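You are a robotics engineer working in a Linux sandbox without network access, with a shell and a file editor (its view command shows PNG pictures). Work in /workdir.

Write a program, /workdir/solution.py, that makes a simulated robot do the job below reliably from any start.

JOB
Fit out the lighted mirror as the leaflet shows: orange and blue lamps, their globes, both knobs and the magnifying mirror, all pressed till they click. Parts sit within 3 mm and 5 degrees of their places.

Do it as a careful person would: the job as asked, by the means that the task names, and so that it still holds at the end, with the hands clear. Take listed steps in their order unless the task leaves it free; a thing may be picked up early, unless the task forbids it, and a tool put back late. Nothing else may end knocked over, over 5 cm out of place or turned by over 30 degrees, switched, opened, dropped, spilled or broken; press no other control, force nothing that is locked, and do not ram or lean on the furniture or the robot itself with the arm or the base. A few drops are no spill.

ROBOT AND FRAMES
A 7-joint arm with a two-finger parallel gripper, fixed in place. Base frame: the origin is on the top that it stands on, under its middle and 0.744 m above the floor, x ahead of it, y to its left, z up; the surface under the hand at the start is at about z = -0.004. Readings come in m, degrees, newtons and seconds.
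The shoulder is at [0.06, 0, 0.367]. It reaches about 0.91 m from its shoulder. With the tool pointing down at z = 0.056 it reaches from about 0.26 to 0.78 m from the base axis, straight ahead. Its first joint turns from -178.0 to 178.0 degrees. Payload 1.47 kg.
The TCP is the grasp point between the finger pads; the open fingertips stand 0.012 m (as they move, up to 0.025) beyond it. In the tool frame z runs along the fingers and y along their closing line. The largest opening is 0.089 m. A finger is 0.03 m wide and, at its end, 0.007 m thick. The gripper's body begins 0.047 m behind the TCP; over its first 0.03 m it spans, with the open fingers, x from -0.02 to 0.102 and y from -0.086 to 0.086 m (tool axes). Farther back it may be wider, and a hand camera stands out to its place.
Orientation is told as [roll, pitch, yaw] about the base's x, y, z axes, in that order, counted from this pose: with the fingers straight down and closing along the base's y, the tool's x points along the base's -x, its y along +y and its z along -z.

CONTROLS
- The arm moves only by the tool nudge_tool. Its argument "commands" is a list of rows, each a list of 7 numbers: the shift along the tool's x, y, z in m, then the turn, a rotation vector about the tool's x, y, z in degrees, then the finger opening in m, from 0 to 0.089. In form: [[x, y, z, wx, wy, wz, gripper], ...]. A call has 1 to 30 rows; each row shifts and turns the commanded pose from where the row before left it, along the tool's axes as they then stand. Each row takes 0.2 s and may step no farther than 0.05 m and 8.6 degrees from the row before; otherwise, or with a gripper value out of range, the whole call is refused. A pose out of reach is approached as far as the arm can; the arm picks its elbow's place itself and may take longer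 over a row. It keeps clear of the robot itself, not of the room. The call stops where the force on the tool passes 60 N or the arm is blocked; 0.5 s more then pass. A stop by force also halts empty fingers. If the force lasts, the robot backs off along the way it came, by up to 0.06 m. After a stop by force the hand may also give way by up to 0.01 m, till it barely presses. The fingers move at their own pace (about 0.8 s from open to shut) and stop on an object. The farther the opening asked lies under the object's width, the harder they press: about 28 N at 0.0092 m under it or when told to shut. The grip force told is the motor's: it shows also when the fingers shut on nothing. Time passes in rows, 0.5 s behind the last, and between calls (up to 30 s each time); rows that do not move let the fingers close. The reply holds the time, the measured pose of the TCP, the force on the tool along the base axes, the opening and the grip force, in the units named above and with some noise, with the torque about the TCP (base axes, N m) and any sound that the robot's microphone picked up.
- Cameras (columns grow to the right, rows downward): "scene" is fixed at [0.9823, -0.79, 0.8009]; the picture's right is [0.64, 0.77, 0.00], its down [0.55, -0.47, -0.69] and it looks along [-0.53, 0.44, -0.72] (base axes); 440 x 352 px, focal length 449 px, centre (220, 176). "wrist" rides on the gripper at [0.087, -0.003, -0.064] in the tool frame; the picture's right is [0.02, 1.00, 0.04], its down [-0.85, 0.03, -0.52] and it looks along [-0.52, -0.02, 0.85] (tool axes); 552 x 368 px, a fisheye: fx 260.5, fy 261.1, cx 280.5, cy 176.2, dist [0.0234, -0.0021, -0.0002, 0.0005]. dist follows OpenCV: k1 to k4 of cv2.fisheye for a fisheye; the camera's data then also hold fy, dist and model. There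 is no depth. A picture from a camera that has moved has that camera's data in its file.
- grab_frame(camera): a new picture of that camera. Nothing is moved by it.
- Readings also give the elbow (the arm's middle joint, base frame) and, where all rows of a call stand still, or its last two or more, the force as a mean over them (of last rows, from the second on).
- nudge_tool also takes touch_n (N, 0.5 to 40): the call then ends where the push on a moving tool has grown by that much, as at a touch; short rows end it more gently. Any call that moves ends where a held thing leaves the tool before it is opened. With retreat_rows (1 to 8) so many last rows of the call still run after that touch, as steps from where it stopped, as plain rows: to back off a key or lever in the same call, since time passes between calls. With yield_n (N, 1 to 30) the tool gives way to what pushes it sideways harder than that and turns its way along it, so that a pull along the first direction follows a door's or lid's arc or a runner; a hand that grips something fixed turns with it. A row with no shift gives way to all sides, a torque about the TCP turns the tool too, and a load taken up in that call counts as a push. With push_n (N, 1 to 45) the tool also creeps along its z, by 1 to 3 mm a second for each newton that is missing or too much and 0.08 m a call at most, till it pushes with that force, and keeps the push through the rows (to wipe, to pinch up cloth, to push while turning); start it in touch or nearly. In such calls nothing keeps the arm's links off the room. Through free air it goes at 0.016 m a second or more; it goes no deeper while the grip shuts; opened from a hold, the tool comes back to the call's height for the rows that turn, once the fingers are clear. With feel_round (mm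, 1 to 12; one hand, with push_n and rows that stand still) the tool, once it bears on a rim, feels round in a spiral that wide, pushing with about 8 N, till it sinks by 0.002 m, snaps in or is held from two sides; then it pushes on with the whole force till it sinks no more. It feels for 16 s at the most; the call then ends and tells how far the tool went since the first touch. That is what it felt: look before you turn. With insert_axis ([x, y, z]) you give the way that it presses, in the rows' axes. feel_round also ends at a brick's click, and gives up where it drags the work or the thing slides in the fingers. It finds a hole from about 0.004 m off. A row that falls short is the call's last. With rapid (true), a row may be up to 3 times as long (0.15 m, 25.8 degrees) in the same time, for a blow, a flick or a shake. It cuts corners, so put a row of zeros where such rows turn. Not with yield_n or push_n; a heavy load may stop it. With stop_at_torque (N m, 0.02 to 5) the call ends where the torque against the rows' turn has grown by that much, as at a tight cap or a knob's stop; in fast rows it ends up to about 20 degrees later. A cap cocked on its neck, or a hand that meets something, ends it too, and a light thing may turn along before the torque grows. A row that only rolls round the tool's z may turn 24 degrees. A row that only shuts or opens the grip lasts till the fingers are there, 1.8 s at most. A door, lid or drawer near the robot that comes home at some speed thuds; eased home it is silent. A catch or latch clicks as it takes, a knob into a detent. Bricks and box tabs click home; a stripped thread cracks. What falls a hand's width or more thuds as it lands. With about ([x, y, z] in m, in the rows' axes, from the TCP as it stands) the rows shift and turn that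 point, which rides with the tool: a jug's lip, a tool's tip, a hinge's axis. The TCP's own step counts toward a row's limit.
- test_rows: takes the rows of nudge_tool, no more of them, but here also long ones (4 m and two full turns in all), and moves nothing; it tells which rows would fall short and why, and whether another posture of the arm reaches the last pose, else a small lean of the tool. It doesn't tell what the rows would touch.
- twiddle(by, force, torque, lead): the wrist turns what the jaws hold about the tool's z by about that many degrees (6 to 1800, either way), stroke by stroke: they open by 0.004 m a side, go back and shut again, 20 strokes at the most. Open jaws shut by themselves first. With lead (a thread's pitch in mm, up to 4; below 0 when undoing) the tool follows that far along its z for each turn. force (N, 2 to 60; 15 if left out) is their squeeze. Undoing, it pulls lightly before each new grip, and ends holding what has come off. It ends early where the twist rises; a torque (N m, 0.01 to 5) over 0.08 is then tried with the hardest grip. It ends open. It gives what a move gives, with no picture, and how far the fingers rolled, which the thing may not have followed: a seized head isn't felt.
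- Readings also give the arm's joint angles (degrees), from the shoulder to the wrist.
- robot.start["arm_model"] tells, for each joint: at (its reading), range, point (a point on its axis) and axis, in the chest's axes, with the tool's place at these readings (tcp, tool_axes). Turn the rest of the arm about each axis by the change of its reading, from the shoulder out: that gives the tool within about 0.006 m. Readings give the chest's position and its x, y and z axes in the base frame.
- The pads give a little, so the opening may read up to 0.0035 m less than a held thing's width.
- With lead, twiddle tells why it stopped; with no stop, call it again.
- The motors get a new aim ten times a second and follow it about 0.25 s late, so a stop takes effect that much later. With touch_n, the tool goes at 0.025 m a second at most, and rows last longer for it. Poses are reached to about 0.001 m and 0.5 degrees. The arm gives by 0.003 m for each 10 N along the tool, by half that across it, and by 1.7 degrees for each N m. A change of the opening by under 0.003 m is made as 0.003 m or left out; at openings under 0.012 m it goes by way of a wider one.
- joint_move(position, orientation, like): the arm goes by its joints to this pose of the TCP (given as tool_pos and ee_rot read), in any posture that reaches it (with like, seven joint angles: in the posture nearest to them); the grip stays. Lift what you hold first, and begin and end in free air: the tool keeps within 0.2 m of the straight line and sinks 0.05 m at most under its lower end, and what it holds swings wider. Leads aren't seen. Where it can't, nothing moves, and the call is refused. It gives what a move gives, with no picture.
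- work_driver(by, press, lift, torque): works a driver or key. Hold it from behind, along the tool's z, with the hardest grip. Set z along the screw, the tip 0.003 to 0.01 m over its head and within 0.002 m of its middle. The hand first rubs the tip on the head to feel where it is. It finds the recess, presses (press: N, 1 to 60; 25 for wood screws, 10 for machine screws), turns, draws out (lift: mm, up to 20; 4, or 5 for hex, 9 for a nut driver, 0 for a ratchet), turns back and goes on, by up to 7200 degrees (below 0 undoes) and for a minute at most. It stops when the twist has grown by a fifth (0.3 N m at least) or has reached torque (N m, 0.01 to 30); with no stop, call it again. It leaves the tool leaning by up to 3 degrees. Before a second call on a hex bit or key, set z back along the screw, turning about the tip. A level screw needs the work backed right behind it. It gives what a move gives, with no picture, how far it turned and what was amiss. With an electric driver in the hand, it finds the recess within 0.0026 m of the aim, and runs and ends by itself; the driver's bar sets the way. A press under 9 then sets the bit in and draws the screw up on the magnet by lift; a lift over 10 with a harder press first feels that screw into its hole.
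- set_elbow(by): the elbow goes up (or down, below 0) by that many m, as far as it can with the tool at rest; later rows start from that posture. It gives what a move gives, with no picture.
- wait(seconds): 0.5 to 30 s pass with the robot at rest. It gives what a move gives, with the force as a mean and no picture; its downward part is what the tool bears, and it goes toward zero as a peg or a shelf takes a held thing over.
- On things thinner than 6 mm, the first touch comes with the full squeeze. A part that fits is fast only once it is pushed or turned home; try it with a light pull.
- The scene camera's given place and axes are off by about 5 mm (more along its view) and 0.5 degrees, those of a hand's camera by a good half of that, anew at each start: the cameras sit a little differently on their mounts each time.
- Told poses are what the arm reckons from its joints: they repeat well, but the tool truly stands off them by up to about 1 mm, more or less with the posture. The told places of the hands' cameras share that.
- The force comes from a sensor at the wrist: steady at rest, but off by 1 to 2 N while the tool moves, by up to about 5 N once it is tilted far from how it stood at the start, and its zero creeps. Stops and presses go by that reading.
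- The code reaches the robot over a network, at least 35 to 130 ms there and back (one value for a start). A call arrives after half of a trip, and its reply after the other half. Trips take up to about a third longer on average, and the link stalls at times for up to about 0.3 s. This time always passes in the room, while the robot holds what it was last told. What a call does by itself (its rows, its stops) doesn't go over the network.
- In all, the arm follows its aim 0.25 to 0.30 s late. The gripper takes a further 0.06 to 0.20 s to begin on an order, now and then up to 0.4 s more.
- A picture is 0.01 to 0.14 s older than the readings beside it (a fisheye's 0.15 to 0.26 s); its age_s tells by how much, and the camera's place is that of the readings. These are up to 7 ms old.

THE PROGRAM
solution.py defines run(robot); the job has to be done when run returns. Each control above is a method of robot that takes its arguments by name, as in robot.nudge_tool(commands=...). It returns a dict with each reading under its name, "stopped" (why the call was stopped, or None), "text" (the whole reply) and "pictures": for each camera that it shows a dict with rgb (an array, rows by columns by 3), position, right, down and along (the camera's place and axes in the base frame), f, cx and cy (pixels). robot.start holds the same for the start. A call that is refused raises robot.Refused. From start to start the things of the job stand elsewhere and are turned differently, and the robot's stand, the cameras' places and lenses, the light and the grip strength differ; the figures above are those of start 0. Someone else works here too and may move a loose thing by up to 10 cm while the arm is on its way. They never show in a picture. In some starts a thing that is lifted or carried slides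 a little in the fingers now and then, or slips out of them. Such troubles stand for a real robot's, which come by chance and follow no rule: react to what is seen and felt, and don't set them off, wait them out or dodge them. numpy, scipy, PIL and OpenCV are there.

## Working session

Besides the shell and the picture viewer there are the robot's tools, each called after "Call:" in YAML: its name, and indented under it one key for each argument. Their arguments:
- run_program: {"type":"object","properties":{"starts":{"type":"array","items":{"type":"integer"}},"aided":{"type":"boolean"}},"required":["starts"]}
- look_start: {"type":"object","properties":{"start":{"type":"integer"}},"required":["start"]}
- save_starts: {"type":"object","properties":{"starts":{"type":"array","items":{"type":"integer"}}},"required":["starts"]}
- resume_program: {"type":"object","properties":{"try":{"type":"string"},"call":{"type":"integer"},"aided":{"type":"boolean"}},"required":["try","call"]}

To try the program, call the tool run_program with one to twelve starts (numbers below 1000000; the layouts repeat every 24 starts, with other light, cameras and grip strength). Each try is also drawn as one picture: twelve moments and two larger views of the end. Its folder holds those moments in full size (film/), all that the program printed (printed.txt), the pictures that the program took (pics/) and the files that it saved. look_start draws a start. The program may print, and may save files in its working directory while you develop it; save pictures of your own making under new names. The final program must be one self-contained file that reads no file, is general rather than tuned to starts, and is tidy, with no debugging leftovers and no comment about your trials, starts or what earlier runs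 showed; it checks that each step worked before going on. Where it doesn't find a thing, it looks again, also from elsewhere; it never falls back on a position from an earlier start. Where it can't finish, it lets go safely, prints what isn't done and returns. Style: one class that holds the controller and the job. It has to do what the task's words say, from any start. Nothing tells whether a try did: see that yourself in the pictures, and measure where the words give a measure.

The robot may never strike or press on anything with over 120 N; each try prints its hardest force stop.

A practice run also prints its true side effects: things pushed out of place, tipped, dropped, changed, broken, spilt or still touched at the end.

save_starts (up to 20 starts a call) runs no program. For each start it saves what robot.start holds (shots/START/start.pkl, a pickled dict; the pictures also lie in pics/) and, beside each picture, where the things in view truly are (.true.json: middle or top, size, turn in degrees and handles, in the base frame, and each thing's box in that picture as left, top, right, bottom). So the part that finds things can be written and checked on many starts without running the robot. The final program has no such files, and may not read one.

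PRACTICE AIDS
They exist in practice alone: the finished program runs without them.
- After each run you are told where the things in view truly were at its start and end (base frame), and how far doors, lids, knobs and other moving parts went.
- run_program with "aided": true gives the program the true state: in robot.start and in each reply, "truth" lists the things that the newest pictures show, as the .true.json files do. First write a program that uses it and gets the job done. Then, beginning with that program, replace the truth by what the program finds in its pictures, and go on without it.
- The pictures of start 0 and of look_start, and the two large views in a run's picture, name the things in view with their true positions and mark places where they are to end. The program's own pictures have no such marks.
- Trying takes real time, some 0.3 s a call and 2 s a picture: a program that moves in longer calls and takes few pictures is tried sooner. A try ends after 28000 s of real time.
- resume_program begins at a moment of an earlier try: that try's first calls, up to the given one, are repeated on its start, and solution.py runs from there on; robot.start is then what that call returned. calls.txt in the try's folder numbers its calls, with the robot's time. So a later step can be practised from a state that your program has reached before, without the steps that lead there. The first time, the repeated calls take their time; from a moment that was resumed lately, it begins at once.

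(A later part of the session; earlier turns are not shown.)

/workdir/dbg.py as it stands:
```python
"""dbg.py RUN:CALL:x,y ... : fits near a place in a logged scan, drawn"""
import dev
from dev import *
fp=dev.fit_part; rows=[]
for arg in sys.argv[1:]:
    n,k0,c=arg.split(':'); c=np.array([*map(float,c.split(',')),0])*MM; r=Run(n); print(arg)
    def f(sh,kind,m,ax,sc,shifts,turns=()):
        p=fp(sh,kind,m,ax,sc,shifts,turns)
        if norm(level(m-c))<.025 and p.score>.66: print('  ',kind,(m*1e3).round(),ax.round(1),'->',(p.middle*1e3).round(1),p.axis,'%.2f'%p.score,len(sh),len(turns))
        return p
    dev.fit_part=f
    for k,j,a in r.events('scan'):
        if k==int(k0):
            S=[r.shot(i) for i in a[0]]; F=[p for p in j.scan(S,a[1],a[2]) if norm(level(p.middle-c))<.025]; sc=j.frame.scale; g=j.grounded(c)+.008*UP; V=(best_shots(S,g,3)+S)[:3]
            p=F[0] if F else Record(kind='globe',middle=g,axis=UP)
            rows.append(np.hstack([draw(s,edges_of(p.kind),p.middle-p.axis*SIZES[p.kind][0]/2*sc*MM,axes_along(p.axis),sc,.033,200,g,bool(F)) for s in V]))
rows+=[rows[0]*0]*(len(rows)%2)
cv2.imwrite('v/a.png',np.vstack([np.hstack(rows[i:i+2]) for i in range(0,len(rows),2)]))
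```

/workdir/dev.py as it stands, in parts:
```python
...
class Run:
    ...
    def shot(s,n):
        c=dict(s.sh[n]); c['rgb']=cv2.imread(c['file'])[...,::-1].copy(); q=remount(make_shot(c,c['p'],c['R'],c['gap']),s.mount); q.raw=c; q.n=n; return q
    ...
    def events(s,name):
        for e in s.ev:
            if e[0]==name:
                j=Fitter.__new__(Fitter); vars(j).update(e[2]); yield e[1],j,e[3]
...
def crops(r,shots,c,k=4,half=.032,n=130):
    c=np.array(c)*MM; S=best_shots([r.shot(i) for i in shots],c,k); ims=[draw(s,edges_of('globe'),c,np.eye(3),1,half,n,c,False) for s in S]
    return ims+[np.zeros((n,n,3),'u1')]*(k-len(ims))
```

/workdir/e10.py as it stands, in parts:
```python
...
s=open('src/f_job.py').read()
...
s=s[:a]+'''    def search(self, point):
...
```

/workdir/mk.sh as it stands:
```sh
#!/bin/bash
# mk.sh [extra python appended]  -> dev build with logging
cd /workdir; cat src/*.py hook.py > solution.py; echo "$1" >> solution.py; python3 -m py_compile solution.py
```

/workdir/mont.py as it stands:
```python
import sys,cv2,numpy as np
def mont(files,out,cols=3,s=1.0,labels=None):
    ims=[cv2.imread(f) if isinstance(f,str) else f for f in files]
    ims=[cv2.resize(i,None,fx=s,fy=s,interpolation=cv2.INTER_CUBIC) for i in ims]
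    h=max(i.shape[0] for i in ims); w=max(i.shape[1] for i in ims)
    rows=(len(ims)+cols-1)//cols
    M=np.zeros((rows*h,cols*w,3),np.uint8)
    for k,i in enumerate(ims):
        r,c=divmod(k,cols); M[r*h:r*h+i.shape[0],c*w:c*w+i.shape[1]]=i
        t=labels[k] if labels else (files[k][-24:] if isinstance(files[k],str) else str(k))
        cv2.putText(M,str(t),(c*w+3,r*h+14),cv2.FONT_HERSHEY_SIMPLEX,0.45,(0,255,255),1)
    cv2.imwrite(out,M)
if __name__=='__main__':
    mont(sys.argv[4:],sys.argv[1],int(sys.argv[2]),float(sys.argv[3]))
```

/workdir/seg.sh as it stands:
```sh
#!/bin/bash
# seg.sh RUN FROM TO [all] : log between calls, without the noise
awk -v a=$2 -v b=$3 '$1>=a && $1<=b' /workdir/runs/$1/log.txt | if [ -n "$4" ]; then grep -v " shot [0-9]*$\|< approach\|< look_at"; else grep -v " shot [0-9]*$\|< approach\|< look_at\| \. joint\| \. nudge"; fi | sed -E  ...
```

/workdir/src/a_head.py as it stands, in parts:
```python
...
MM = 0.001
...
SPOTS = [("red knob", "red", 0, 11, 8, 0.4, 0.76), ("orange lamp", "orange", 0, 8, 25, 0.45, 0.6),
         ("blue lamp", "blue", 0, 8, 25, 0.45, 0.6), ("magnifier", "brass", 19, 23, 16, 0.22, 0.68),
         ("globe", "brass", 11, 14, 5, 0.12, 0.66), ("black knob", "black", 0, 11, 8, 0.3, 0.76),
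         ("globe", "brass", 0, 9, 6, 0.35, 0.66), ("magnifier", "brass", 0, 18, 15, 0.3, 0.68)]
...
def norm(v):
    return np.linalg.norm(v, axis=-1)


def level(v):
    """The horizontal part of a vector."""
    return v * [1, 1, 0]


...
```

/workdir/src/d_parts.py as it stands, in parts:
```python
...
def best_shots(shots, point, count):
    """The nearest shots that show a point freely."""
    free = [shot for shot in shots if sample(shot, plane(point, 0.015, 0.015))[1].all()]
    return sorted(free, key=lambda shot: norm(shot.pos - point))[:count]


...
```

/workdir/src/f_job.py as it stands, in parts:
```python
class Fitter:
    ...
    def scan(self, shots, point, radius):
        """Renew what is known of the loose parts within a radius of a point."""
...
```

View /workdir/v/a.png

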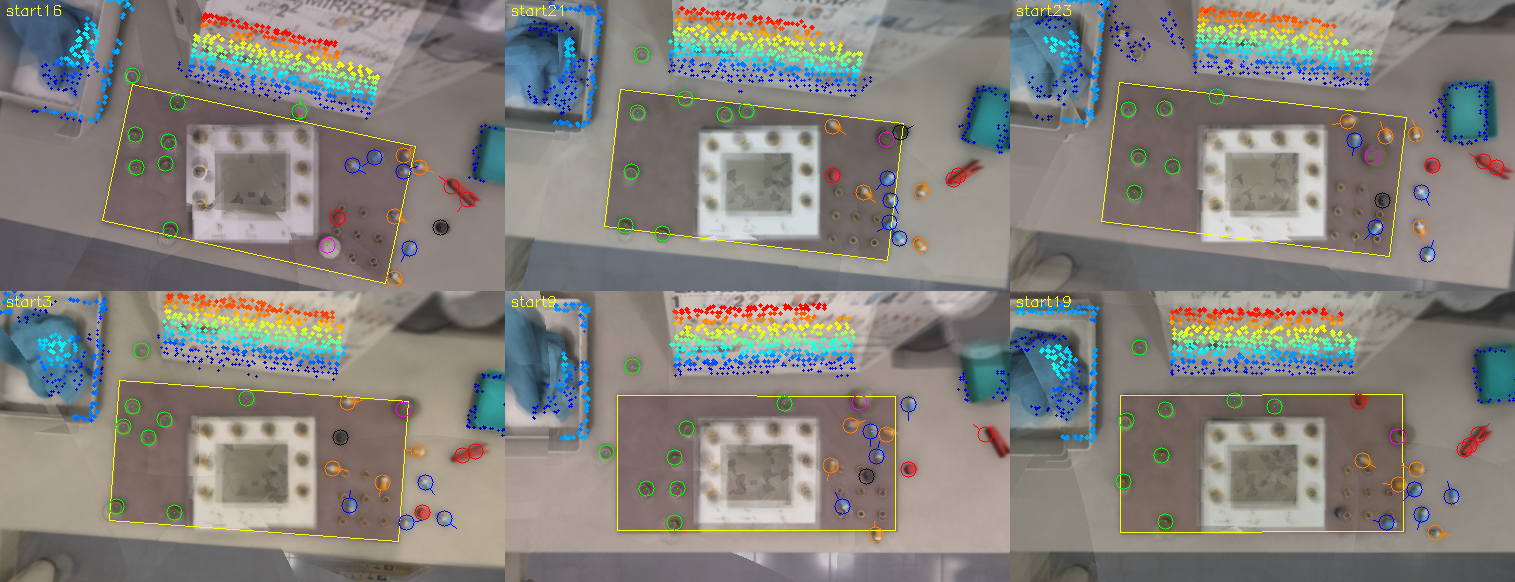

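```bash
cd /workdir; python3 - <<'E'
import re,glob,collections,numpy as np
D=collections.defaultdict(list)
for f in glob.glob('runs/0[23][912]_*/log.txt'):
    if int(f[5:8])<29: continue
    for m in re.finditer(r'(\d+) +\d+ +< locate \[([a-z ]+)@(\[.*?\]) ax(\[.*?\]) s([\d.]+)',open(f).read()): D[m[2].split()[-1]].append((float(m[5]),f[5:-8],m[1],m[3],m[4]))
for k,v in D.items():
    v.sort(); print(k,len(v),np.percentile([x[0] for x in v],[5,25,50]))
    for x in v[:5]: print('   ',x)
E
for r in 032_start23 032_start9; do n=$(grep "didn't close" runs/$r/log.txt | head -1 | awk '{print $1}'); ./seg.sh $r $((n-10)) $((n+12)) all | grep -v "joint\|look_at" | cut -c1-110 | grep -A22 "< locate" | head -24; done
```

```text
lamp 135 [0.71 0.76 0.82]
    (0.64, '031_start5', '606', '[ 470.8 -216.4   10.3]', '[-48  88   0]')
    (0.66, '032_start3', '470', '[556.9  12.   -0.8]', '[-21  98   0]')
    (0.68, '029_start4', '546', '[471.9  64.    3.5]', '[-51  86   0]')
    (0.68, '031_start14', '343', '[567.4  49.7   3.2]', '[ 18 -98   0]')
    (0.69, '031_start8', '563', '[527.3   8.7   5.6]', '[42 91  0]')
globe 150 [0.7245 0.78   0.815 ]
    (0.68, '031_start14', '1338', '[ 353.4 -336.4   25.4]', '[  0   0 100]')
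    (0.7, '031_start14', '1607', '[ 317.6 -570.5   14.5]', '[29 96 -2]')
    (0.71, '031_start14', '1594', '[ 317.6 -570.6   14.5]', '[29 96 -2]')
    (0.71, '031_start5', '1086', '[ 326.4 -461.1   24.6]', '[  0   0 100]')
    (0.72, '029_start4', '1061', '[ 307.3 -440.6   25.6]', '[  0   0 100]')
knob 28 [0.89 0.92 0.93]
    (0.76, '032_start21', '1291', '[351.6 -25.4   9.4]', '[  0   0 100]')
    (0.89, '029_start2', '1290', '[520.3 -25.6   8.5]', '[  0   0 100]')
    (0.89, '032_start19', '1238', '[ 573.6 -128.1   15.7]', '[  0   0 100]')
    (0.89, '032_start9', '1256', '[ 395.5 -142.    16.4]', '[  0   0 100]')
    (0.9, '029_start6', '1186', '[438.7   2.7   7.6]', '[  0   0 100]')
magnifier 15 [0.903 0.94  0.95 ]
    (0.84, '031_start14', '1903', '[ 469.3 -173.    14.7]', '[  0   0 100]')
    (0.93, '029_start6', '1383', '[320.4   4.8  10.1]', '[  0   0 100]')
    (0.93, '031_start8', '1683', '[448.  -27.    8.8]', '[   0    0 -100]')
    (0.94, '029_start7', '1298', '[325.5 -39.1   9.8]', '[  0   0 100]')
    (0.94, '031_start10', '1975', '[290.9  -8.2  17. ]', '[  0   0 100]')
217 < locate [orange lamp@[ 325.8 -163.2 8.8] ax[ 30 -96 0] s0.91 l0.00, [shot211, shot214, shot217]]
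218 . nudge [ 308.2 -139.5 120.7] F [-0.2 -0.3 0.4] g26.5 
218 > approach [pose[ 330.4 -177.9 31. ] yaw-252 pitch-24 roll0 gap26 cost0.7 room4.3]
221 fit fit_part [-0.1 0.1 0.2] 0.0deg s0.83
221 fit fit_part [-0. 0. 0.] 0.0deg s0.92
221 > take [ 330.4 -177.9 31. ] arr orange lamp@[-4.6 0. 26.7] ax[ 91 0 -42] s0.00 l0.00
222 . nudge [ 330.4 -177.7 37.9] F [-0.3 -0.3 0.4] g26.5 
223 . nudge [ 330.4 -177.6 30.7] F [-0.4 -0.1 0.5] g26.5 
224 . nudge [ 330.4 -177.7 30.6] F [-0.4 -0.3 0.4] g0.0 
225 . nudge [ 330.4 -177.6 30.6] F [-0.4 -0.2 0.4] g26.7 
225 ! take the fingers didn't close on the part
225 ! pick the fingers didn't close on the part
225 > recover [orange lamp, [-106, 91.5], 0]
226 . nudge [ 330.5 -177.2 126.8] F [-0.2 -0.2 0.3] g26.7 
227 . nudge [ 330.8 -177.4 126.6] F [-0.3 -0.2 0.4] g88.8 
227 > approach [pose[ 409. -209.2 177.8] yaw-240 pitch-18 roll0 gap89 cost5.1 room20.0..131]
231 . nudge [ 314. -264.7 177.8] F [-0.6 -0.1 0.3] g88.8 
234 . nudge [ 336.9 -193.7 177.8] F [-0.4 0. 0.3] g88.8 
236 > scan [shot230, shot233, shot236] [ 330.5 -177.2 126.8] 0.2
236 orange lamp@[ 385.1 -180.1 8.8] ax[ 32 -95 0] s0.94 l0.00
236 magnifier@[ 407.8 -106. 12.1] ax[ 0 0 100] s0.88 l0.00
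236 orange lamp@[359.1 -74.9 8.8] ax[-88 -47 0] s0.87 l0.00
236 black knob@[507. -81.1 9.6] ax[ 0 0 100] s0.85 l0.00
300 < locate [orange lamp@[ 228.4 -620.7 15.6] ax[100 -2 0] s0.84 l0.00, [shot294, shot297, shot300]]
301 . nudge [ 201.7 -607.2 127.7] F [ 0.3 -0.8 0. ] g25.5 
301 > approach [pose[ 243. -621. 38.1] yaw-181 pitch-24 roll0 gap26 cost0.8 room4.3]
304 fit fit_part [-0. -0.2 0. ] 0.0deg s0.82
304 fit fit_part [-0. -0.1 0. ] 0.0deg s0.86
304 > take [ 243. -621.1 38.1] arr orange lamp@[-3.8 -0. 26.6] ax[ 91 0 -42] s0.00 l0.00
305 . nudge [ 243.1 -621. 44.9] F [ 0.1 -0.7 0.1] g25.5 
306 . nudge [ 242.4 -621.1 37.7] F [ 0.2 -0.7 0.4] g25.5 
307 . nudge [ 242.4 -621.1 37.7] F [ 0. -0.3 0.2] g0.0 
308 . nudge [ 242.4 -621.1 37.7] F [ 0.1 -0.6 0.3] g25.9 
308 ! take the fingers didn't close on the part
308 ! pick the fingers didn't close on the part
308 > recover [orange lamp, [106, 91.5], 0]
309 . nudge [ 242.7 -621. 132.9] F [-0.2 -0.5 0.1] g25.9 
310 . nudge [ 242.8 -620.9 132.7] F [ 0.1 -0.7 0.3] g88.8 
310 > approach [pose[ 309.7 -569. 184.9] yaw-180 pitch-18 roll0 gap89 cost5.1 room20.0..99]
314 . nudge [ 308.5 -642.8 184.1] F [ 0.3 -0.7 -0.3] g88.8 out of reach, approached as far as the arm can: row
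317 . nudge [ 260.1 -623.7 184.9] F [ 0.1 -0.6 0.3] g88.8 
319 > scan [shot313, shot316, shot319] [ 242.7 -621. 132.9] 0.2
319 orange lamp@[ 233.7 -535.2 19.8] ax[ 86 -28 42] s0.85 l0.00
319 globe@[ 119.4 -670.3 21.3] ax[ 0 0 100] s0.84 l0.00
319 globe@[ 315.5 -739.3 21.3] ax[ 0 0 100] s0.84 l0.00
319 globe@[ 333.7 -583.4 29.1] ax[ 0 0 100] s0.83 l0.00
```

```bash
cd /workdir; grep "black knob@" runs/032_start21/log.txt | cut -c1-110 | sed 's/  */ /g'; python3 dbg.py 032_start21:1291:351,-25 032_start3:470:557,12; ./seg.sh 032_start21 1291 1320 all | grep -v joint | cut -c1-100 | head -40
```

```text
 208 585 black knob@[351. -26.6 12.7] ax[-50 87 0] s0.89 l0.00
 434 1170 black knob@[355. -23.9 12.7] ax[98 18 0] s0.87 l0.00
1291 2896 black knob@[351.6 -25.4 9.4] ax[ 0 0 100] s0.76 l0.00
1291 2896 < locate [black knob@[351.6 -25.4 9.4] ax[ 0 0 100] s0.76 l0.00, [shot1285, shot1288, shot12
1296 2904 > take [350.9 -25.5 29.2] arr black knob@[ 0. 0. 19.8] ax[ 0 0 -100] s0.00 l0.00
032_start21:1291:351,-25
   black knob [352. -25.   9.] [0. 0. 1.] -> [351.6 -25.4   9.4] [0. 0. 1.] 0.76 3 0
   black knob [352. -22.  13.] [-0.2  1.   0. ] -> [354.2 -24.   12.7] [0.31 0.95 0.  ] 0.66 3 1
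   black knob [353. -24.  13.] [0.2 1.  0. ] -> [353.4 -24.7  12.7] [0.47 0.89 0.  ] 0.69 3 1
   black knob [352. -25.   9.] [0. 0. 1.] -> [351.2 -25.3   9.5] [-0.16 -0.1   0.98] 0.77 3 2
032_start3:470:557,12
   blue lamp [557.  10.  -1.] [-0.2  1.   0. ] -> [556.9  11.9  -0.8] [-0.21  0.98  0.  ] 0.66 3 1
   blue lamp [557.   8.   4.] [-0.2  0.9 -0.4] -> [557.5   7.2   4.4] [-0.19  0.89 -0.42] 0.67 3 1
   blue lamp [557.  12.  -1.] [-0.2  1.   0. ] -> [557.2   8.9   2.5] [-0.18  0.94 -0.3 ] 0.69 3 2
   blue lamp [558.  12.  -1.] [-0.2  1.   0. ] -> [556.9  11.9  -0.8] [-0.21  0.98  0.  ] 0.66 3 1
   blue lamp [556.  11.   4.] [-0.2  0.9 -0.4] -> [557.5   7.3   4.4] [-0.19  0.89 -0.42] 0.67 3 1
   blue lamp [557.  12.  -1.] [-0.2  1.   0. ] -> [557.2   8.9   2.5] [-0.18  0.94 -0.3 ] 0.69 3 2
1291 > scan [shot1285, shot1288, shot1291] [355. -23.9 12.7] 0.11
1291 magnifier@[366.6 -59.5 11.9] ax[ 0 0 100] s0.95 l0.00
1291 black knob@[351.6 -25.4 9.4] ax[ 0 0 100] s0.76 l0.00
1291 < locate [black knob@[351.6 -25.4 9.4] ax[ 0 0 100] s0.76 l0.00, [shot1285, shot1288, shot1291]
1292 . nudge [331.3 -42.7 124.9] F [-0.6 -0.1 1. ] g34.7 
1292 > approach [pose[351.6 -25.4 29.2] yaw-244 pitch0 roll0 gap35 cost0.3 room4.3]
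1296 fit fit_part [-1. -0.3 0.1] 0.0deg s0.68
1296 fit fit_part [-0.6 -0.2 0. ] 0.0deg s0.77
1296 > take [350.9 -25.5 29.2] arr black knob@[ 0. 0. 19.8] ax[ 0 0 -100] s0.00 l0.00
1297 . nudge [351.2 -25.9 34.9] F [-0.6 0. 1.3] g34.7 
1298 . nudge [350.6 -25.9 29. ] F [-0.9 0. 1.5] g34.7 
1299 . nudge [350.6 -26.1 29.9] F [-0.7 -0.2 1.7] g23.1 
1300 . nudge [350.2 -25.7 41.3] F [-1. 0.3 0.9] g23.1 
1301 . nudge [350. -25.6 79.5] F [-0.8 -0.2 1. ] g23.1 
1301 < take True
1301 < pick True
1301 > fasten [[black knob, [-81.4, -90.4], 0]]
1301 > find_catch [[black knob, [-81.4, -90.4], 0]]
1301 > set_in [black knob, [-81.4, -90.4], 0]
1301 > hover_over [black knob, [-81.4, -90.4], 0]
1301 > approach [pose[ 550.2 -439.1 56. ] yaw-195 pitch0 roll0 gap31 cost0.6 room6.5..24]
1307 fit fit_frame [-0.3 0.3 0. ] 0.0deg s0.90
1307 < hover_over pose[ 550.2 -439.1 56. ] yaw-195 pitch0 roll0 gap31 cost0.6 room6.5
1308 . nudge [ 550.2 -439.1 71.3] F [-0.9 -0.3 1.4] g23.1 
1309 . nudge [ 551. -439. 64.9] F [-1.9 0.8 3.4] g23.1 
1310 . nudge [ 551. -439.1 64.1] F [-0.9 -0.5 1.3] g23.1 STOP
1311 . nudge [ 550.7 -438.6 70.3] F [-0.8 -0.1 1. ] g23.1 
1312 . nudge [ 549.8 -439.4 70.9] F [-0.9 -0.2 1.3] g23.1 
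1313 . nudge [ 551.1 -439.3 64.9] F [ 0.8 -0.5 2.9] g23.1 
1314 . nudge [ 550.9 -439.1 56.5] F [0. 0.2 3.6] g23.1 STOP
1314 < set_in 0.001803
1314 < find_catch [black knob, [-81.4, -90.4], 0]
1315 . nudge [ 550.2 -439.1 55.4] F [-0.9 0. 1.2] g31.8 
1316 . nudge [ 550. -438.9 105.9] F [-0.2 -0.3 1.1] g31.8 
1316 > press [black knob, [-81.4, -90.4], 0]
1316 > feel_top [ 549.8 -439. 42.2] 0.005
1317 . nudge [ 550.1 -439.1 105.9] F [-0.8 0. 1.1] g0.0 
1317 > approach [pose[ 549.8 -439. 66.5] yaw-195 pitch0 roll0 gap0 cost2.4 room4.0..24]
1319 . nudge [ 549.8 -439.3 71.1] F [-0.8 0.2 1.3] g0.0 
1320 . nudge [ 550.7 -439.6 68. ] F [-1.3 -0.3 2.4] g0.0 STOP
```

View /workdir/v/a.png

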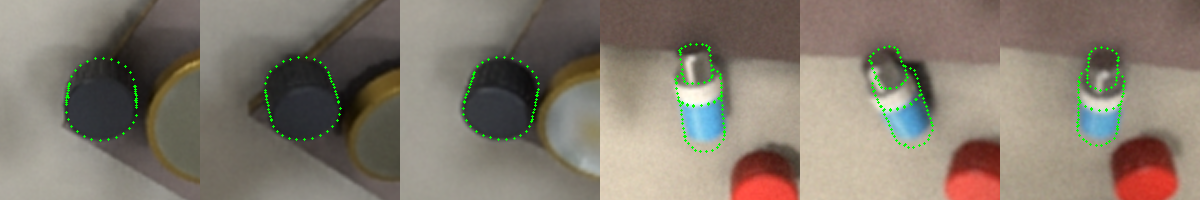

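```bash
cd /workdir; cat > t49.py <<'E'
"""all fits with lowered thresholds in all logged scans -> v/low.pkl"""
import dev
from dev import *
cv2.setNumThreads(1)
dev.SPOTS[:]=[(*s[:6],min(s[6],.62)) for s in SPOTS]
out=[]
for name in sys.argv[1:]:
    r=Run(name)
    for n,j,a in r.events('scan'):
        S=[r.shot(i) for i in a[0]]
        for s in S: s.raw=None
        out+=[(name,n,a[2],p) for p in j.scan(S,a[1],a[2])]
    pickle.dump(out,open('v/low.pkl','wb'))
E
OMP_NUM_THREADS=1 OPENBLAS_NUM_THREADS=1 nohup nice python3 t49.py 032_start{19,21,23,3,9,16} 029_start{2,4,6,7} 031_start{8,10,14} > v/low.txt 2>&1 &
./mk.sh
```

```text
(no output)
```

Call:
run_program:
  starts: [16,17,20,13,1,12,15,22]
  aided: true

```text
start 16: the program ran to its end; ended at 2793 s after 1752 calls; force stops 0; side effects: none; picture: runs/033_start16/film.png
truly, at the start (base frame, m): mirror frame middle [0.465, -0.391, 0.025], turned 100.0 degrees; warm lamp middle [0.487, -0.055, 0.013], turned -10.0 degrees; lamp globe middle [0.408, -0.675, 0.027], turned -98.0 degrees; cool lamp middle [0.553, -0.008, 0.005], turned 63.0 degrees; lamp globe middle [0.609, -0.556, 0.027], turned 15.0 degrees; warm lamp middle [0.346, -0.06, 0.013], turned 60.0 degrees; lamp globe middle [0.48, -0.657, 0.027], turned 70.0 degrees; cool lamp middle [0.36, -0.123, 0.013], turned 41.0 degrees; lamp globe middle [0.46, -0.594, 0.027], turned -44.0 degrees; cool lamp middle [0.382, -0.054, 0.013], turned 33.0 degrees; lamp globe middle [0.41, -0.596, 0.027], turned 101.0 degrees; warm lamp middle [0.365, -0.02, 0.005], turned 165.0 degrees; lamp globe middle [0.317, -0.592, 0.027], turned -139.0 degrees; cool lamp middle [0.39, -0.171, 0.013], turned 157.0 degrees; lamp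 globe middle [0.276, -0.704, 0.019], turned 87.0 degrees; warm lamp middle [0.625, -0.029, 0.005], turned 144.0 degrees
truly, at the end (base frame, m): mirror frame middle [0.465, -0.392, 0.025], turned 100.0 degrees; lamp globe middle [0.528, -0.49, 0.055], turned -86.0 degrees; lamp globe middle [0.46, -0.502, 0.055], turned -45.0 degrees; lamp globe middle [0.393, -0.514, 0.055], turned 22.0 degrees; lamp globe middle [0.38, -0.444, 0.055], turned -54.0 degrees; lamp globe middle [0.367, -0.373, 0.055], turned 135.0 degrees; warm lamp middle [0.489, -0.279, 0.049], turned 64.0 degrees; lamp globe middle [0.355, -0.303, 0.055], turned -124.0 degrees; lamp globe middle [0.422, -0.291, 0.055], turned 119.0 degrees; lamp globe middle [0.288, -0.31, 0.016], turned 97.0 degrees; dimmer knob middle [0.493, 0.053, 0.007], turned -174.0 degrees; tone knob middle [0.513, -0.184, 0.014], turned -150.0 degrees; magnifying mirror middle [0.58, -0.196, 0.017], turned -139.0 degrees; blue pyjama top middle [0.234, -0.858, 0.034], its own corners (two of the hem, then the upper outer ends) [[0.236, -0.937, 0.004], [0.23, -0.865, 0.003], [0.335, -0.813, 0.003], [0.156, -0.91, 0.003]], the middle of its top edge [0.259, -0.775, 0.007], 20% lying open; washing tub middle [0.244, -0.861, 0.039], turned -2.0 degrees; brown work board middle [0.468, -0.375, 0.007], turned 88.0 degrees
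Stopped: no globe is to be found. Not fitted: globe, red knob, black knob, magnifier.
calls 1752 secs 4158

start 17: the program ran to its end; ended at 2064 s after 1383 calls; force stops 0; side effects: none; picture: runs/033_start17/film.png
truly, at the start (base frame, m): mirror frame middle [0.39, -0.394, 0.021], turned 86.0 degrees; warm lamp middle [0.45, 0.034, 0.003], turned -21.0 degrees; lamp globe middle [0.457, -0.691, 0.023], turned 86.0 degrees; cool lamp middle [0.516, -0.178, 0.01], turned -46.0 degrees; lamp globe middle [0.447, -0.618, 0.023], turned -128.0 degrees; warm lamp middle [0.241, -0.211, 0.01], turned -127.0 degrees; lamp globe middle [0.41, -0.67, 0.023], turned 31.0 degrees; cool lamp middle [0.377, 0.004, 0.003], turned 152.0 degrees; lamp globe middle [0.142, -0.653, 0.016], turned 63.0 degrees; cool lamp middle [0.459, -0.045, 0.003], turned 18.0 degrees; lamp globe middle [0.352, -0.662, 0.023], turned 135.0 degrees; warm lamp middle [0.54, -0.02, 0.003], turned 69.0 degrees; lamp globe middle [0.313, -0.554, 0.023], turned -29.0 degrees; cool lamp middle [0.344, -0.219, 0.01], turned -135.0 degrees; lamp globe middle [0.212, -0.648, 0.023], turned -26.0 degrees; warm lamp middle [0.379, -0.025, 0.003], turned 76.0 degrees
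truly, at the end (base frame, m): mirror frame middle [0.39, -0.395, 0.021], turned 87.0 degrees; warm lamp middle [0.426, -0.5, 0.044], turned 57.0 degrees; lamp globe middle [0.426, -0.5, 0.05], turned 41.0 degrees; cool lamp middle [0.301, -0.425, 0.044], turned -12.0 degrees; lamp globe middle [0.361, -0.496, 0.05], turned -84.0 degrees; lamp globe middle [0.297, -0.492, 0.05], turned 104.0 degrees; lamp globe middle [0.301, -0.425, 0.05], turned 75.0 degrees; cool lamp middle [0.361, -0.496, 0.044], turned 70.0 degrees; lamp globe middle [0.305, -0.356, 0.05], turned -149.0 degrees; warm lamp middle [0.438, -0.296, 0.044], turned -107.0 degrees; lamp globe middle [0.309, -0.289, 0.05], turned 10.0 degrees; cool lamp middle [0.305, -0.356, 0.044], turned 49.0 degrees; warm lamp middle [0.297, -0.492, 0.044], turned 174.0 degrees; lamp globe middle [0.438, -0.296, 0.05], turned 162.0 degrees; dimmer knob middle [0.473, -0.479, 0.035], turned 74.0 degrees; tone knob middle [0.476, -0.419, 0.035], turned -12.0 degrees
All parts are fitted.
calls 1381 secs 2988

start 20: the program ran to its end; ended at 1823 s after 1210 calls; force stops 0; side effects: none; picture: runs/033_start20/film.png
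truly, at the start (base frame, m): mirror frame middle [0.468, -0.289, 0.018], turned 92.0 degrees; warm lamp middle [0.527, 0.052, 0.0], turned 33.0 degrees; lamp globe middle [0.603, -0.636, 0.013], turned -166.0 degrees; cool lamp middle [0.451, 0.056, -0.001], turned -67.0 degrees; lamp globe middle [0.589, -0.54, 0.021], turned -21.0 degrees; warm lamp middle [0.575, 0.074, -0.001], turned 106.0 degrees; lamp globe middle [0.397, -0.521, 0.021], turned -76.0 degrees; cool lamp middle [0.447, 0.017, 0.007], turned 82.0 degrees; lamp globe middle [0.543, -0.482, 0.021], turned -137.0 degrees; cool lamp middle [0.447, 0.117, -0.001], turned -2.0 degrees; lamp globe middle [0.495, -0.599, 0.021], turned 132.0 degrees; warm lamp middle [0.561, -0.014, 0.007], turned -129.0 degrees; lamp globe middle [0.302, -0.626, 0.013], turned 5.0 degrees; cool lamp middle [0.505, -0.046, 0.007], turned 157.0 degrees; lamp globe middle [0.384, -0.596, 0.021], turned 44.0 degrees; warm lamp middle [0.564, 0.013, 0.007], turned 179.0 degrees
truly, at the end (base frame, m): mirror frame middle [0.468, -0.289, 0.018], turned 92.0 degrees; warm lamp middle [0.507, -0.183, 0.042], turned -101.0 degrees; lamp globe middle [0.515, -0.391, 0.047], turned -157.0 degrees; cool lamp middle [0.449, -0.394, 0.042], turned 51.0 degrees; lamp globe middle [0.449, -0.394, 0.047], turned -52.0 degrees; lamp globe middle [0.383, -0.397, 0.047], turned -31.0 degrees; lamp globe middle [0.38, -0.327, 0.047], turned -114.0 degrees; cool lamp middle [0.441, -0.185, 0.042], turned 70.0 degrees; lamp globe middle [0.377, -0.257, 0.047], turned 132.0 degrees; warm lamp middle [0.516, -0.391, 0.042], turned 125.0 degrees; lamp globe middle [0.374, -0.188, 0.047], turned -33.0 degrees; cool lamp middle [0.38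, -0.327, 0.042], turned -71.0 degrees; lamp globe middle [0.441, -0.185, 0.047], turned 43.0 degrees; warm lamp middle [0.383, -0.397, 0.042], turned 40.0 degrees; lamp globe middle [0.507, -0.183, 0.047], turned -61.0 degrees; dimmer knob middle [0.561, -0.366, 0.033], turned 60.0 degrees
Trouble with the orange lamp: the part isn't where it was.
All parts are fitted.
calls 1210 secs 2607

start 13: the program ran to its end; ended at 2372 s after 1499 calls; force stops 0; side effects: none; picture: runs/033_start13/film.png
truly, at the start (base frame, m): mirror frame middle [0.493, -0.305, 0.02], turned 107.0 degrees; warm lamp middle [0.584, -0.086, 0.009], turned -17.0 degrees; lamp globe middle [0.615, -0.597, 0.022], turned -42.0 degrees; cool lamp middle [0.466, 0.031, 0.002], turned 17.0 degrees; lamp globe middle [0.628, -0.478, 0.022], turned -88.0 degrees; warm lamp middle [0.509, -0.012, 0.009], turned 141.0 degrees; lamp globe middle [0.538, -0.618, 0.022], turned -66.0 degrees; cool lamp middle [0.564, 0.064, 0.002], turned 21.0 degrees; lamp globe middle [0.302, -0.427, 0.012], turned -79.0 degrees; cool lamp middle [0.58, 0.131, 0.002], turned 92.0 degrees; lamp globe middle [0.27, -0.572, 0.015], turned -99.0 degrees; warm lamp middle [0.629, -0.064, 0.009], turned 145.0 degrees; lamp globe middle [0.429, -0.518, 0.022], turned -171.0 degrees; cool lamp middle [0.396, -0.045, 0.009], turned 72.0 degrees; lamp globe middle [0.362, -0.66, 0.012], turned 65.0 degrees; warm lamp middle [0.459, -0.058, 0.009], turned 103.0 degrees
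truly, at the end (base frame, m): mirror frame middle [0.493, -0.304, 0.02], turned 107.0 degrees; warm lamp middle [0.439, -0.428, 0.043], turned -160.0 degrees; lamp globe middle [0.563, -0.39, 0.049], turned -64.0 degrees; cool lamp middle [0.501, -0.409, 0.043], turned -3.0 degrees; lamp globe middle [0.501, -0.409, 0.049], turned -160.0 degrees; warm lamp middle [0.563, -0.39, 0.043], turned 85.0 degrees; lamp globe middle [0.439, -0.428, 0.049], turned -127.0 degrees; lamp globe middle [0.419, -0.363, 0.049], turned -79.0 degrees; cool lamp middle [0.398, -0.298, 0.043], turned -94.0 degrees; lamp globe middle [0.398, -0.298, 0.049], turned -73.0 degrees; warm lamp middle [0.503, -0.194, 0.043], turned -131.0 degrees; cool lamp middle [0.419, -0.363, 0.043], turned 31.0 degrees; lamp globe middle [0.503, -0.194, 0.049], turned 144.0 degrees; dimmer knob middle [0.6, -0.354, 0.034], turned -157.0 degrees; tone knob middle [0.582, -0.296, 0.034], turned 132.0 degrees; magnifying mirror middle [0.564, -0.224, 0.037], turned 32.0 degrees
Trouble with the globe: there is no room for the fingers.
Trouble with the globe: no clear pose is in reach.
Trouble with the globe: there is no room for the fingers.
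Trouble with the globe: there is no room for the fingers.
Trouble with the globe: the fingers didn't get down to the part.
Trouble with the globe: the fingers didn't get down to the part.
Trouble with the globe: the fingers didn't get down to the part.
Trouble with the globe: the fingers didn't get down to the part.
All parts are fitted.
calls 1499 secs 3440

start 1: the program ran to its end; ended at 2030 s after 1329 calls; force stops 0; side effects: none; picture: runs/033_start1/film.png
truly, at the start (base frame, m): mirror frame middle [0.509, -0.262, 0.024], turned 92.0 degrees; warm lamp middle [0.456, 0.036, 0.012], turned -125.0 degrees; lamp globe middle [0.645, -0.584, 0.027], turned -131.0 degrees; cool lamp middle [0.496, -0.041, 0.012], turned 95.0 degrees; lamp globe middle [0.638, -0.486, 0.027], turned -45.0 degrees; warm lamp middle [0.456, -0.089, 0.012], turned 173.0 degrees; lamp globe middle [0.373, -0.468, 0.027], turned 61.0 degrees; cool lamp middle [0.514, 0.116, 0.004], turned -3.0 degrees; lamp globe middle [0.42, -0.585, 0.027], turned -129.0 degrees; cool lamp middle [0.631, -0.008, 0.012], turned 128.0 degrees; lamp globe middle [0.351, -0.63, 0.019], turned -140.0 degrees; warm lamp middle [0.345, -0.08, 0.012], turned 83.0 degrees; lamp globe middle [0.352, -0.221, 0.027], turned 117.0 degrees; cool lamp middle [0.559, 0.065, 0.012], turned 36.0 degrees; lamp globe middle [0.35, -0.372, 0.027], turned 3.0 degrees; warm lamp middle [0.563, 0.023, 0.012], turned 42.0 degrees
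truly, at the end (base frame, m): mirror frame middle [0.509, -0.263, 0.024], turned 92.0 degrees; warm lamp middle [0.418, -0.375, 0.049], turned 56.0 degrees; lamp globe middle [0.557, -0.371, 0.055], turned -177.0 degrees; cool lamp middle [0.416, -0.303, 0.049], turned -114.0 degrees; lamp globe middle [0.488, -0.373, 0.055], turned -60.0 degrees; warm lamp middle [0.411, -0.157, 0.049], turned -11.0 degrees; lamp globe middle [0.418, -0.375, 0.055], turned -32.0 degrees; cool lamp middle [0.488, -0.373, 0.049], turned -108.0 degrees; lamp globe middle [0.416, -0.303, 0.055], turned -165.0 degrees; cool lamp middle [0.413, -0.229, 0.049], turned 13.0 degrees; lamp globe middle [0.413, -0.229, 0.055], turned -142.0 degrees; warm lamp middle [0.557, -0.371, 0.049], turned 61.0 degrees; lamp globe middle [0.411, -0.157, 0.055], turned 69.0 degrees; cool lamp middle [0.48, -0.155, 0.049], turned -166.0 degrees; lamp globe middle [0.48, -0.155, 0.055], turned -45.0 degrees; warm lamp middle [0.55, -0.153, 0.049], turned -106.0 degrees
All parts are fitted.
calls 1329 secs 3113

start 12: the program ran to its end; ended at 3080 s after 1819 calls; force stops 0; side effects: none; picture: runs/033_start12/film.png
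truly, at the start (base frame, m): mirror frame middle [0.389, -0.436, 0.02], turned 79.0 degrees; warm lamp middle [0.533, -0.135, 0.009], turned 16.0 degrees; lamp globe middle [0.506, -0.674, 0.023], turned -122.0 degrees; cool lamp middle [0.393, -0.101, 0.009], turned 100.0 degrees; lamp globe middle [0.421, -0.636, 0.023], turned -5.0 degrees; warm lamp middle [0.26, -0.115, 0.009], turned 119.0 degrees; lamp globe middle [0.276, -0.586, 0.023], turned 133.0 degrees; cool lamp middle [0.522, -0.07, 0.006], turned 64.0 degrees; lamp globe middle [0.229, -0.398, 0.023], turned -88.0 degrees; cool lamp middle [0.309, -0.007, 0.001], turned 57.0 degrees; lamp globe middle [0.312, -0.734, 0.023], turned 135.0 degrees; warm lamp middle [0.349, -0.114, 0.009], turned 70.0 degrees; lamp globe middle [0.354, -0.646, 0.023], turned -166.0 degrees; cool lamp middle [0.269, -0.038, 0.001], turned -84.0 degrees; lamp globe middle [0.117, -0.734, 0.011], turned 123.0 degrees; warm lamp middle [0.486, -0.153, 0.009], turned 128.0 degrees
truly, at the end (base frame, m): mirror frame middle [0.389, -0.437, 0.02], turned 79.0 degrees; warm lamp middle [0.454, -0.339, 0.045], turned -135.0 degrees; lamp globe middle [0.411, -0.552, 0.05], turned -157.0 degrees; cool lamp middle [0.305, -0.382, 0.045], turned 38.0 degrees; lamp globe middle [0.344, -0.538, 0.05], turned -44.0 degrees; warm lamp middle [0.276, -0.524, 0.045], turned 33.0 degrees; lamp globe middle [0.276, -0.524, 0.05], turned 57.0 degrees; lamp globe middle [0.29, -0.454, 0.05], turned -35.0 degrees; cool lamp middle [0.29, -0.454, 0.045], turned 10.0 degrees; lamp globe middle [0.305, -0.382, 0.05], turned 157.0 degrees; warm lamp middle [0.411, -0.552, 0.045], turned 32.0 degrees; lamp globe middle [0.319, -0.312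, 0.05], turned -125.0 degrees; cool lamp middle [0.344, -0.538, 0.045], turned -40.0 degrees; lamp globe middle [0.387, -0.326, 0.05], turned -20.0 degrees; warm lamp middle [0.319, -0.312, 0.045], turned -20.0 degrees; lamp globe middle [0.454, -0.339, 0.05], turned 129.0 degrees
Trouble with the orange lamp: the part isn't where it was.
All parts are fitted.
calls 1814 secs 4612

start 15: the program ran to its end; ended at 1887 s after 1273 calls; force stops 0; side effects: none; picture: runs/033_start15/film.png
truly, at the start (base frame, m): mirror frame middle [0.564, 0.017, 0.022], turned 135.0 degrees; warm lamp middle [0.332, 0.361, 0.004], turned -15.0 degrees; lamp globe middle [0.84, -0.113, 0.025], turned -67.0 degrees; cool lamp middle [0.285, 0.293, 0.004], turned 7.0 degrees; lamp globe middle [0.76, -0.042, 0.025], turned 1.0 degrees; warm lamp middle [0.196, 0.148, 0.004], turned -19.0 degrees; lamp globe middle [0.701, -0.267, 0.025], turned -87.0 degrees; cool lamp middle [0.301, 0.218, 0.011], turned 59.0 degrees; lamp globe middle [0.568, -0.214, 0.025], turned -44.0 degrees; cool lamp middle [0.416, 0.394, 0.004], turned -32.0 degrees; lamp globe middle [0.762, -0.205, 0.025], turned 175.0 degrees; warm lamp middle [0.443, 0.26, 0.011], turned -174.0 degrees; lamp globe middle [0.725, -0.152, 0.025], turned -11.0 degrees; cool lamp middle [0.477, 0.186, 0.011], turned 106.0 degrees; lamp globe middle [0.647, -0.256, 0.025], turned -83.0 degrees; warm lamp middle [0.533, 0.236, 0.011], turned -53.0 degrees
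truly, at the end (base frame, m): mirror frame middle [0.565, 0.017, 0.022], turned 135.0 degrees; lamp globe middle [0.669, -0.027, 0.052], turned -46.0 degrees; cool lamp middle [0.476, -0.022, 0.046], turned 34.0 degrees; lamp globe middle [0.622, -0.074, 0.052], turned -6.0 degrees; warm lamp middle [0.669, -0.027, 0.046], turned 109.0 degrees; lamp globe middle [0.575, -0.122, 0.052], turned -63.0 degrees; cool lamp middle [0.526, -0.072, 0.046], turned 65.0 degrees; lamp globe middle [0.526, -0.072, 0.052], turned -34.0 degrees; lamp globe middle [0.476, -0.022, 0.052], turned 130.0 degrees; warm lamp middle [0.521, 0.121, 0.046], turned 139.0 degrees; lamp globe middle [0.426, 0.027, 0.052], turned 5.0 degrees; cool lamp middle [0.622, -0.074, 0.046], turned 130.0 degrees; lamp globe middle [0.474, 0.074, 0.052], turned -65.0 degrees; warm lamp middle [0.575, -0.122, 0.046], turned -101.0 degrees; lamp globe middle [0.521, 0.121, 0.052], turned 91.0 degrees; dimmer knob middle [0.686, 0.023, 0.037], turned 3.0 degrees
All parts are fitted.
calls 1272 secs 2768

start 22: the program ran to its end; ended at 2211 s after 1416 calls; force stops 0; side effects: none; picture: runs/033_start22/film.png
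truly, at the start (base frame, m): mirror frame middle [0.362, -0.31, 0.019], turned 92.0 degrees; warm lamp middle [0.51, -0.148, 0.006], turned 13.0 degrees; lamp globe middle [0.495, -0.584, 0.022], turned -165.0 degrees; cool lamp middle [0.449, 0.088, 0.0], turned 81.0 degrees; lamp globe middle [0.498, -0.51, 0.022], turned -122.0 degrees; warm lamp middle [0.285, -0.044, 0.008], turned 110.0 degrees; lamp globe middle [0.412, -0.743, 0.011], turned 49.0 degrees; cool lamp middle [0.197, -0.073, 0.008], turned 175.0 degrees; lamp globe middle [0.166, -0.631, 0.014], turned -176.0 degrees; cool lamp middle [0.43, -0.047, 0.008], turned 168.0 degrees; lamp globe middle [0.208, -0.377, 0.022], turned -12.0 degrees; warm lamp middle [0.313, 0.008, 0.0], turned 66.0 degrees; lamp globe middle [0.228, -0.584, 0.022], turned -34.0 degrees; cool lamp middle [0.334, -0.135, 0.008], turned -1.0 degrees; lamp globe middle [0.248, -0.704, 0.011], turned -8.0 degrees; warm lamp middle [0.193, 0.04, 0.0], turned 135.0 degrees
truly, at the end (base frame, m): mirror frame middle [0.362, -0.311, 0.019], turned 92.0 degrees; warm lamp middle [0.401, -0.204, 0.043], turned -129.0 degrees; lamp globe middle [0.409, -0.414, 0.049], turned 150.0 degrees; cool lamp middle [0.334, -0.207, 0.043], turned 87.0 degrees; lamp globe middle [0.342, -0.416, 0.049], turned -135.0 degrees; lamp globe middle [0.275, -0.419, 0.049], turned -78.0 degrees; cool lamp middle [0.27, -0.279, 0.043], turned 37.0 degrees; lamp globe middle [0.273, -0.349, 0.049], turned -162.0 degrees; cool lamp middle [0.273, -0.349, 0.043], turned 11.0 degrees; lamp globe middle [0.27, -0.279, 0.049], turned 10.0 degrees; warm lamp middle [0.267, -0.209, 0.043], turned 63.0 degrees; lamp globe middle [0.267, -0.209,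 0.049], turned -7.0 degrees; lamp globe middle [0.334, -0.207, 0.049], turned 7.0 degrees; lamp globe middle [0.401, -0.204, 0.049], turned -50.0 degrees; dimmer knob middle [0.454, -0.388, 0.034], turned -60.0 degrees; tone knob middle [0.452, -0.326, 0.034], turned 21.0 degrees
All parts are fitted.
calls 1416 secs 3114
```

```bash
cd /workdir; cat v/low.txt; grep -n "globe@\[ *28[0-9.]* *-3[01]" runs/033_start16/log.txt | head; cat > t50.py <<'E'
"""t50.py RUN:x,y,z:fromcall ... : crops of a place in the scans that cover it"""
import dev
from dev import *
rows=[]
for arg in sys.argv[1:]:
    name,c,n0=arg.split(':'); c=np.array([*map(float,c.split(','))]); r=Run(name); ims=[]
    for n,j,a in r.events('scan'):
        if n>int(n0) and norm(level(a[1]-c*MM))<a[2] and len(ims)<8:
            S=[r.shot(i) for i in a[0]]; B=best_shots(S,c*MM,4); d=norm(level(j.cloud-c*MM)); hi=j.cloud[:,2]>j.table+.065
            print(name,n,len(B),'cloud',round(d.min()*1e3),round(d[hi].min()*1e3))
            if B: ims+=crops(r,a[0],c,2,.05,180)
    rows.append(np.hstack((ims+[np.zeros((180,180,3),'u1')]*8)[:8]))
cv2.imwrite('v/a.png',np.vstack(rows))
E
python3 t50.py 033_start16:288,-310,16:950 033_start12:117,-734,11:300 033_start13:302,-427,12:300 033_start13:362,-660,12:300 033_start13:270,-572,15:300 | tr '\n' ';'; echo; grep -B12 "! pick" runs/033_start13/log.txt | grep "< locate\|! pick" | sed 's/  */ /g' | cut -c1-90
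```

```text
278: 211  577      globe@[ 289.8 -311.7   16.5] ax[-98  -7  17] s0.72 l0.00
033_start16 1109 3 cloud 43 50;033_start16 1118 3 cloud 43 50;033_start16 1154 3 cloud 43 50;033_start16 1173 3 cloud 43 50;033_start12 889 3 cloud 27 55;033_start12 937 3 cloud 47 55;033_start12 951 3 cloud 47 55;033_start12 1095 3 cloud 47 55;033_start13 905 3 cloud 38 50;033_start13 587 3 cloud 26 26;033_start13 705 3 cloud 26 26;033_start13 717 3 cloud 26 26;033_start13 1104 3 cloud 26 26;033_start13 587 2 cloud 55 60;033_start13 717 3 cloud 55 60;033_start13 858 3 cloud 55 60;033_start13 1115 3 cloud 55 60;
 705 1705 < locate [globe@[ 361. -661.4 12.7] ax[ 85 -53 -2] s0.77 l0.00, [shot699, shot70
 705 1706 ! pick there is no room for the fingers
1104 2580 < locate [globe@[ 361.5 -660.8 12.7] ax[ 85 -52 -2] s0.76 l0.00, [shot1098, shot
1104 2582 ! pick there is no room for the fingers
1130 2643 < locate [globe@[ 361.3 -661.4 12.7] ax[ 85 -52 -2] s0.75 l0.00, [shot1124, shot
1130 2644 ! pick there is no room for the fingers
1167 2734 ! pick the fingers didn't get down to the part
1204 2825 ! pick the fingers didn't get down to the part
1241 2917 ! pick the fingers didn't get down to the part
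1280 3001 ! pick the fingers didn't get down to the part
```

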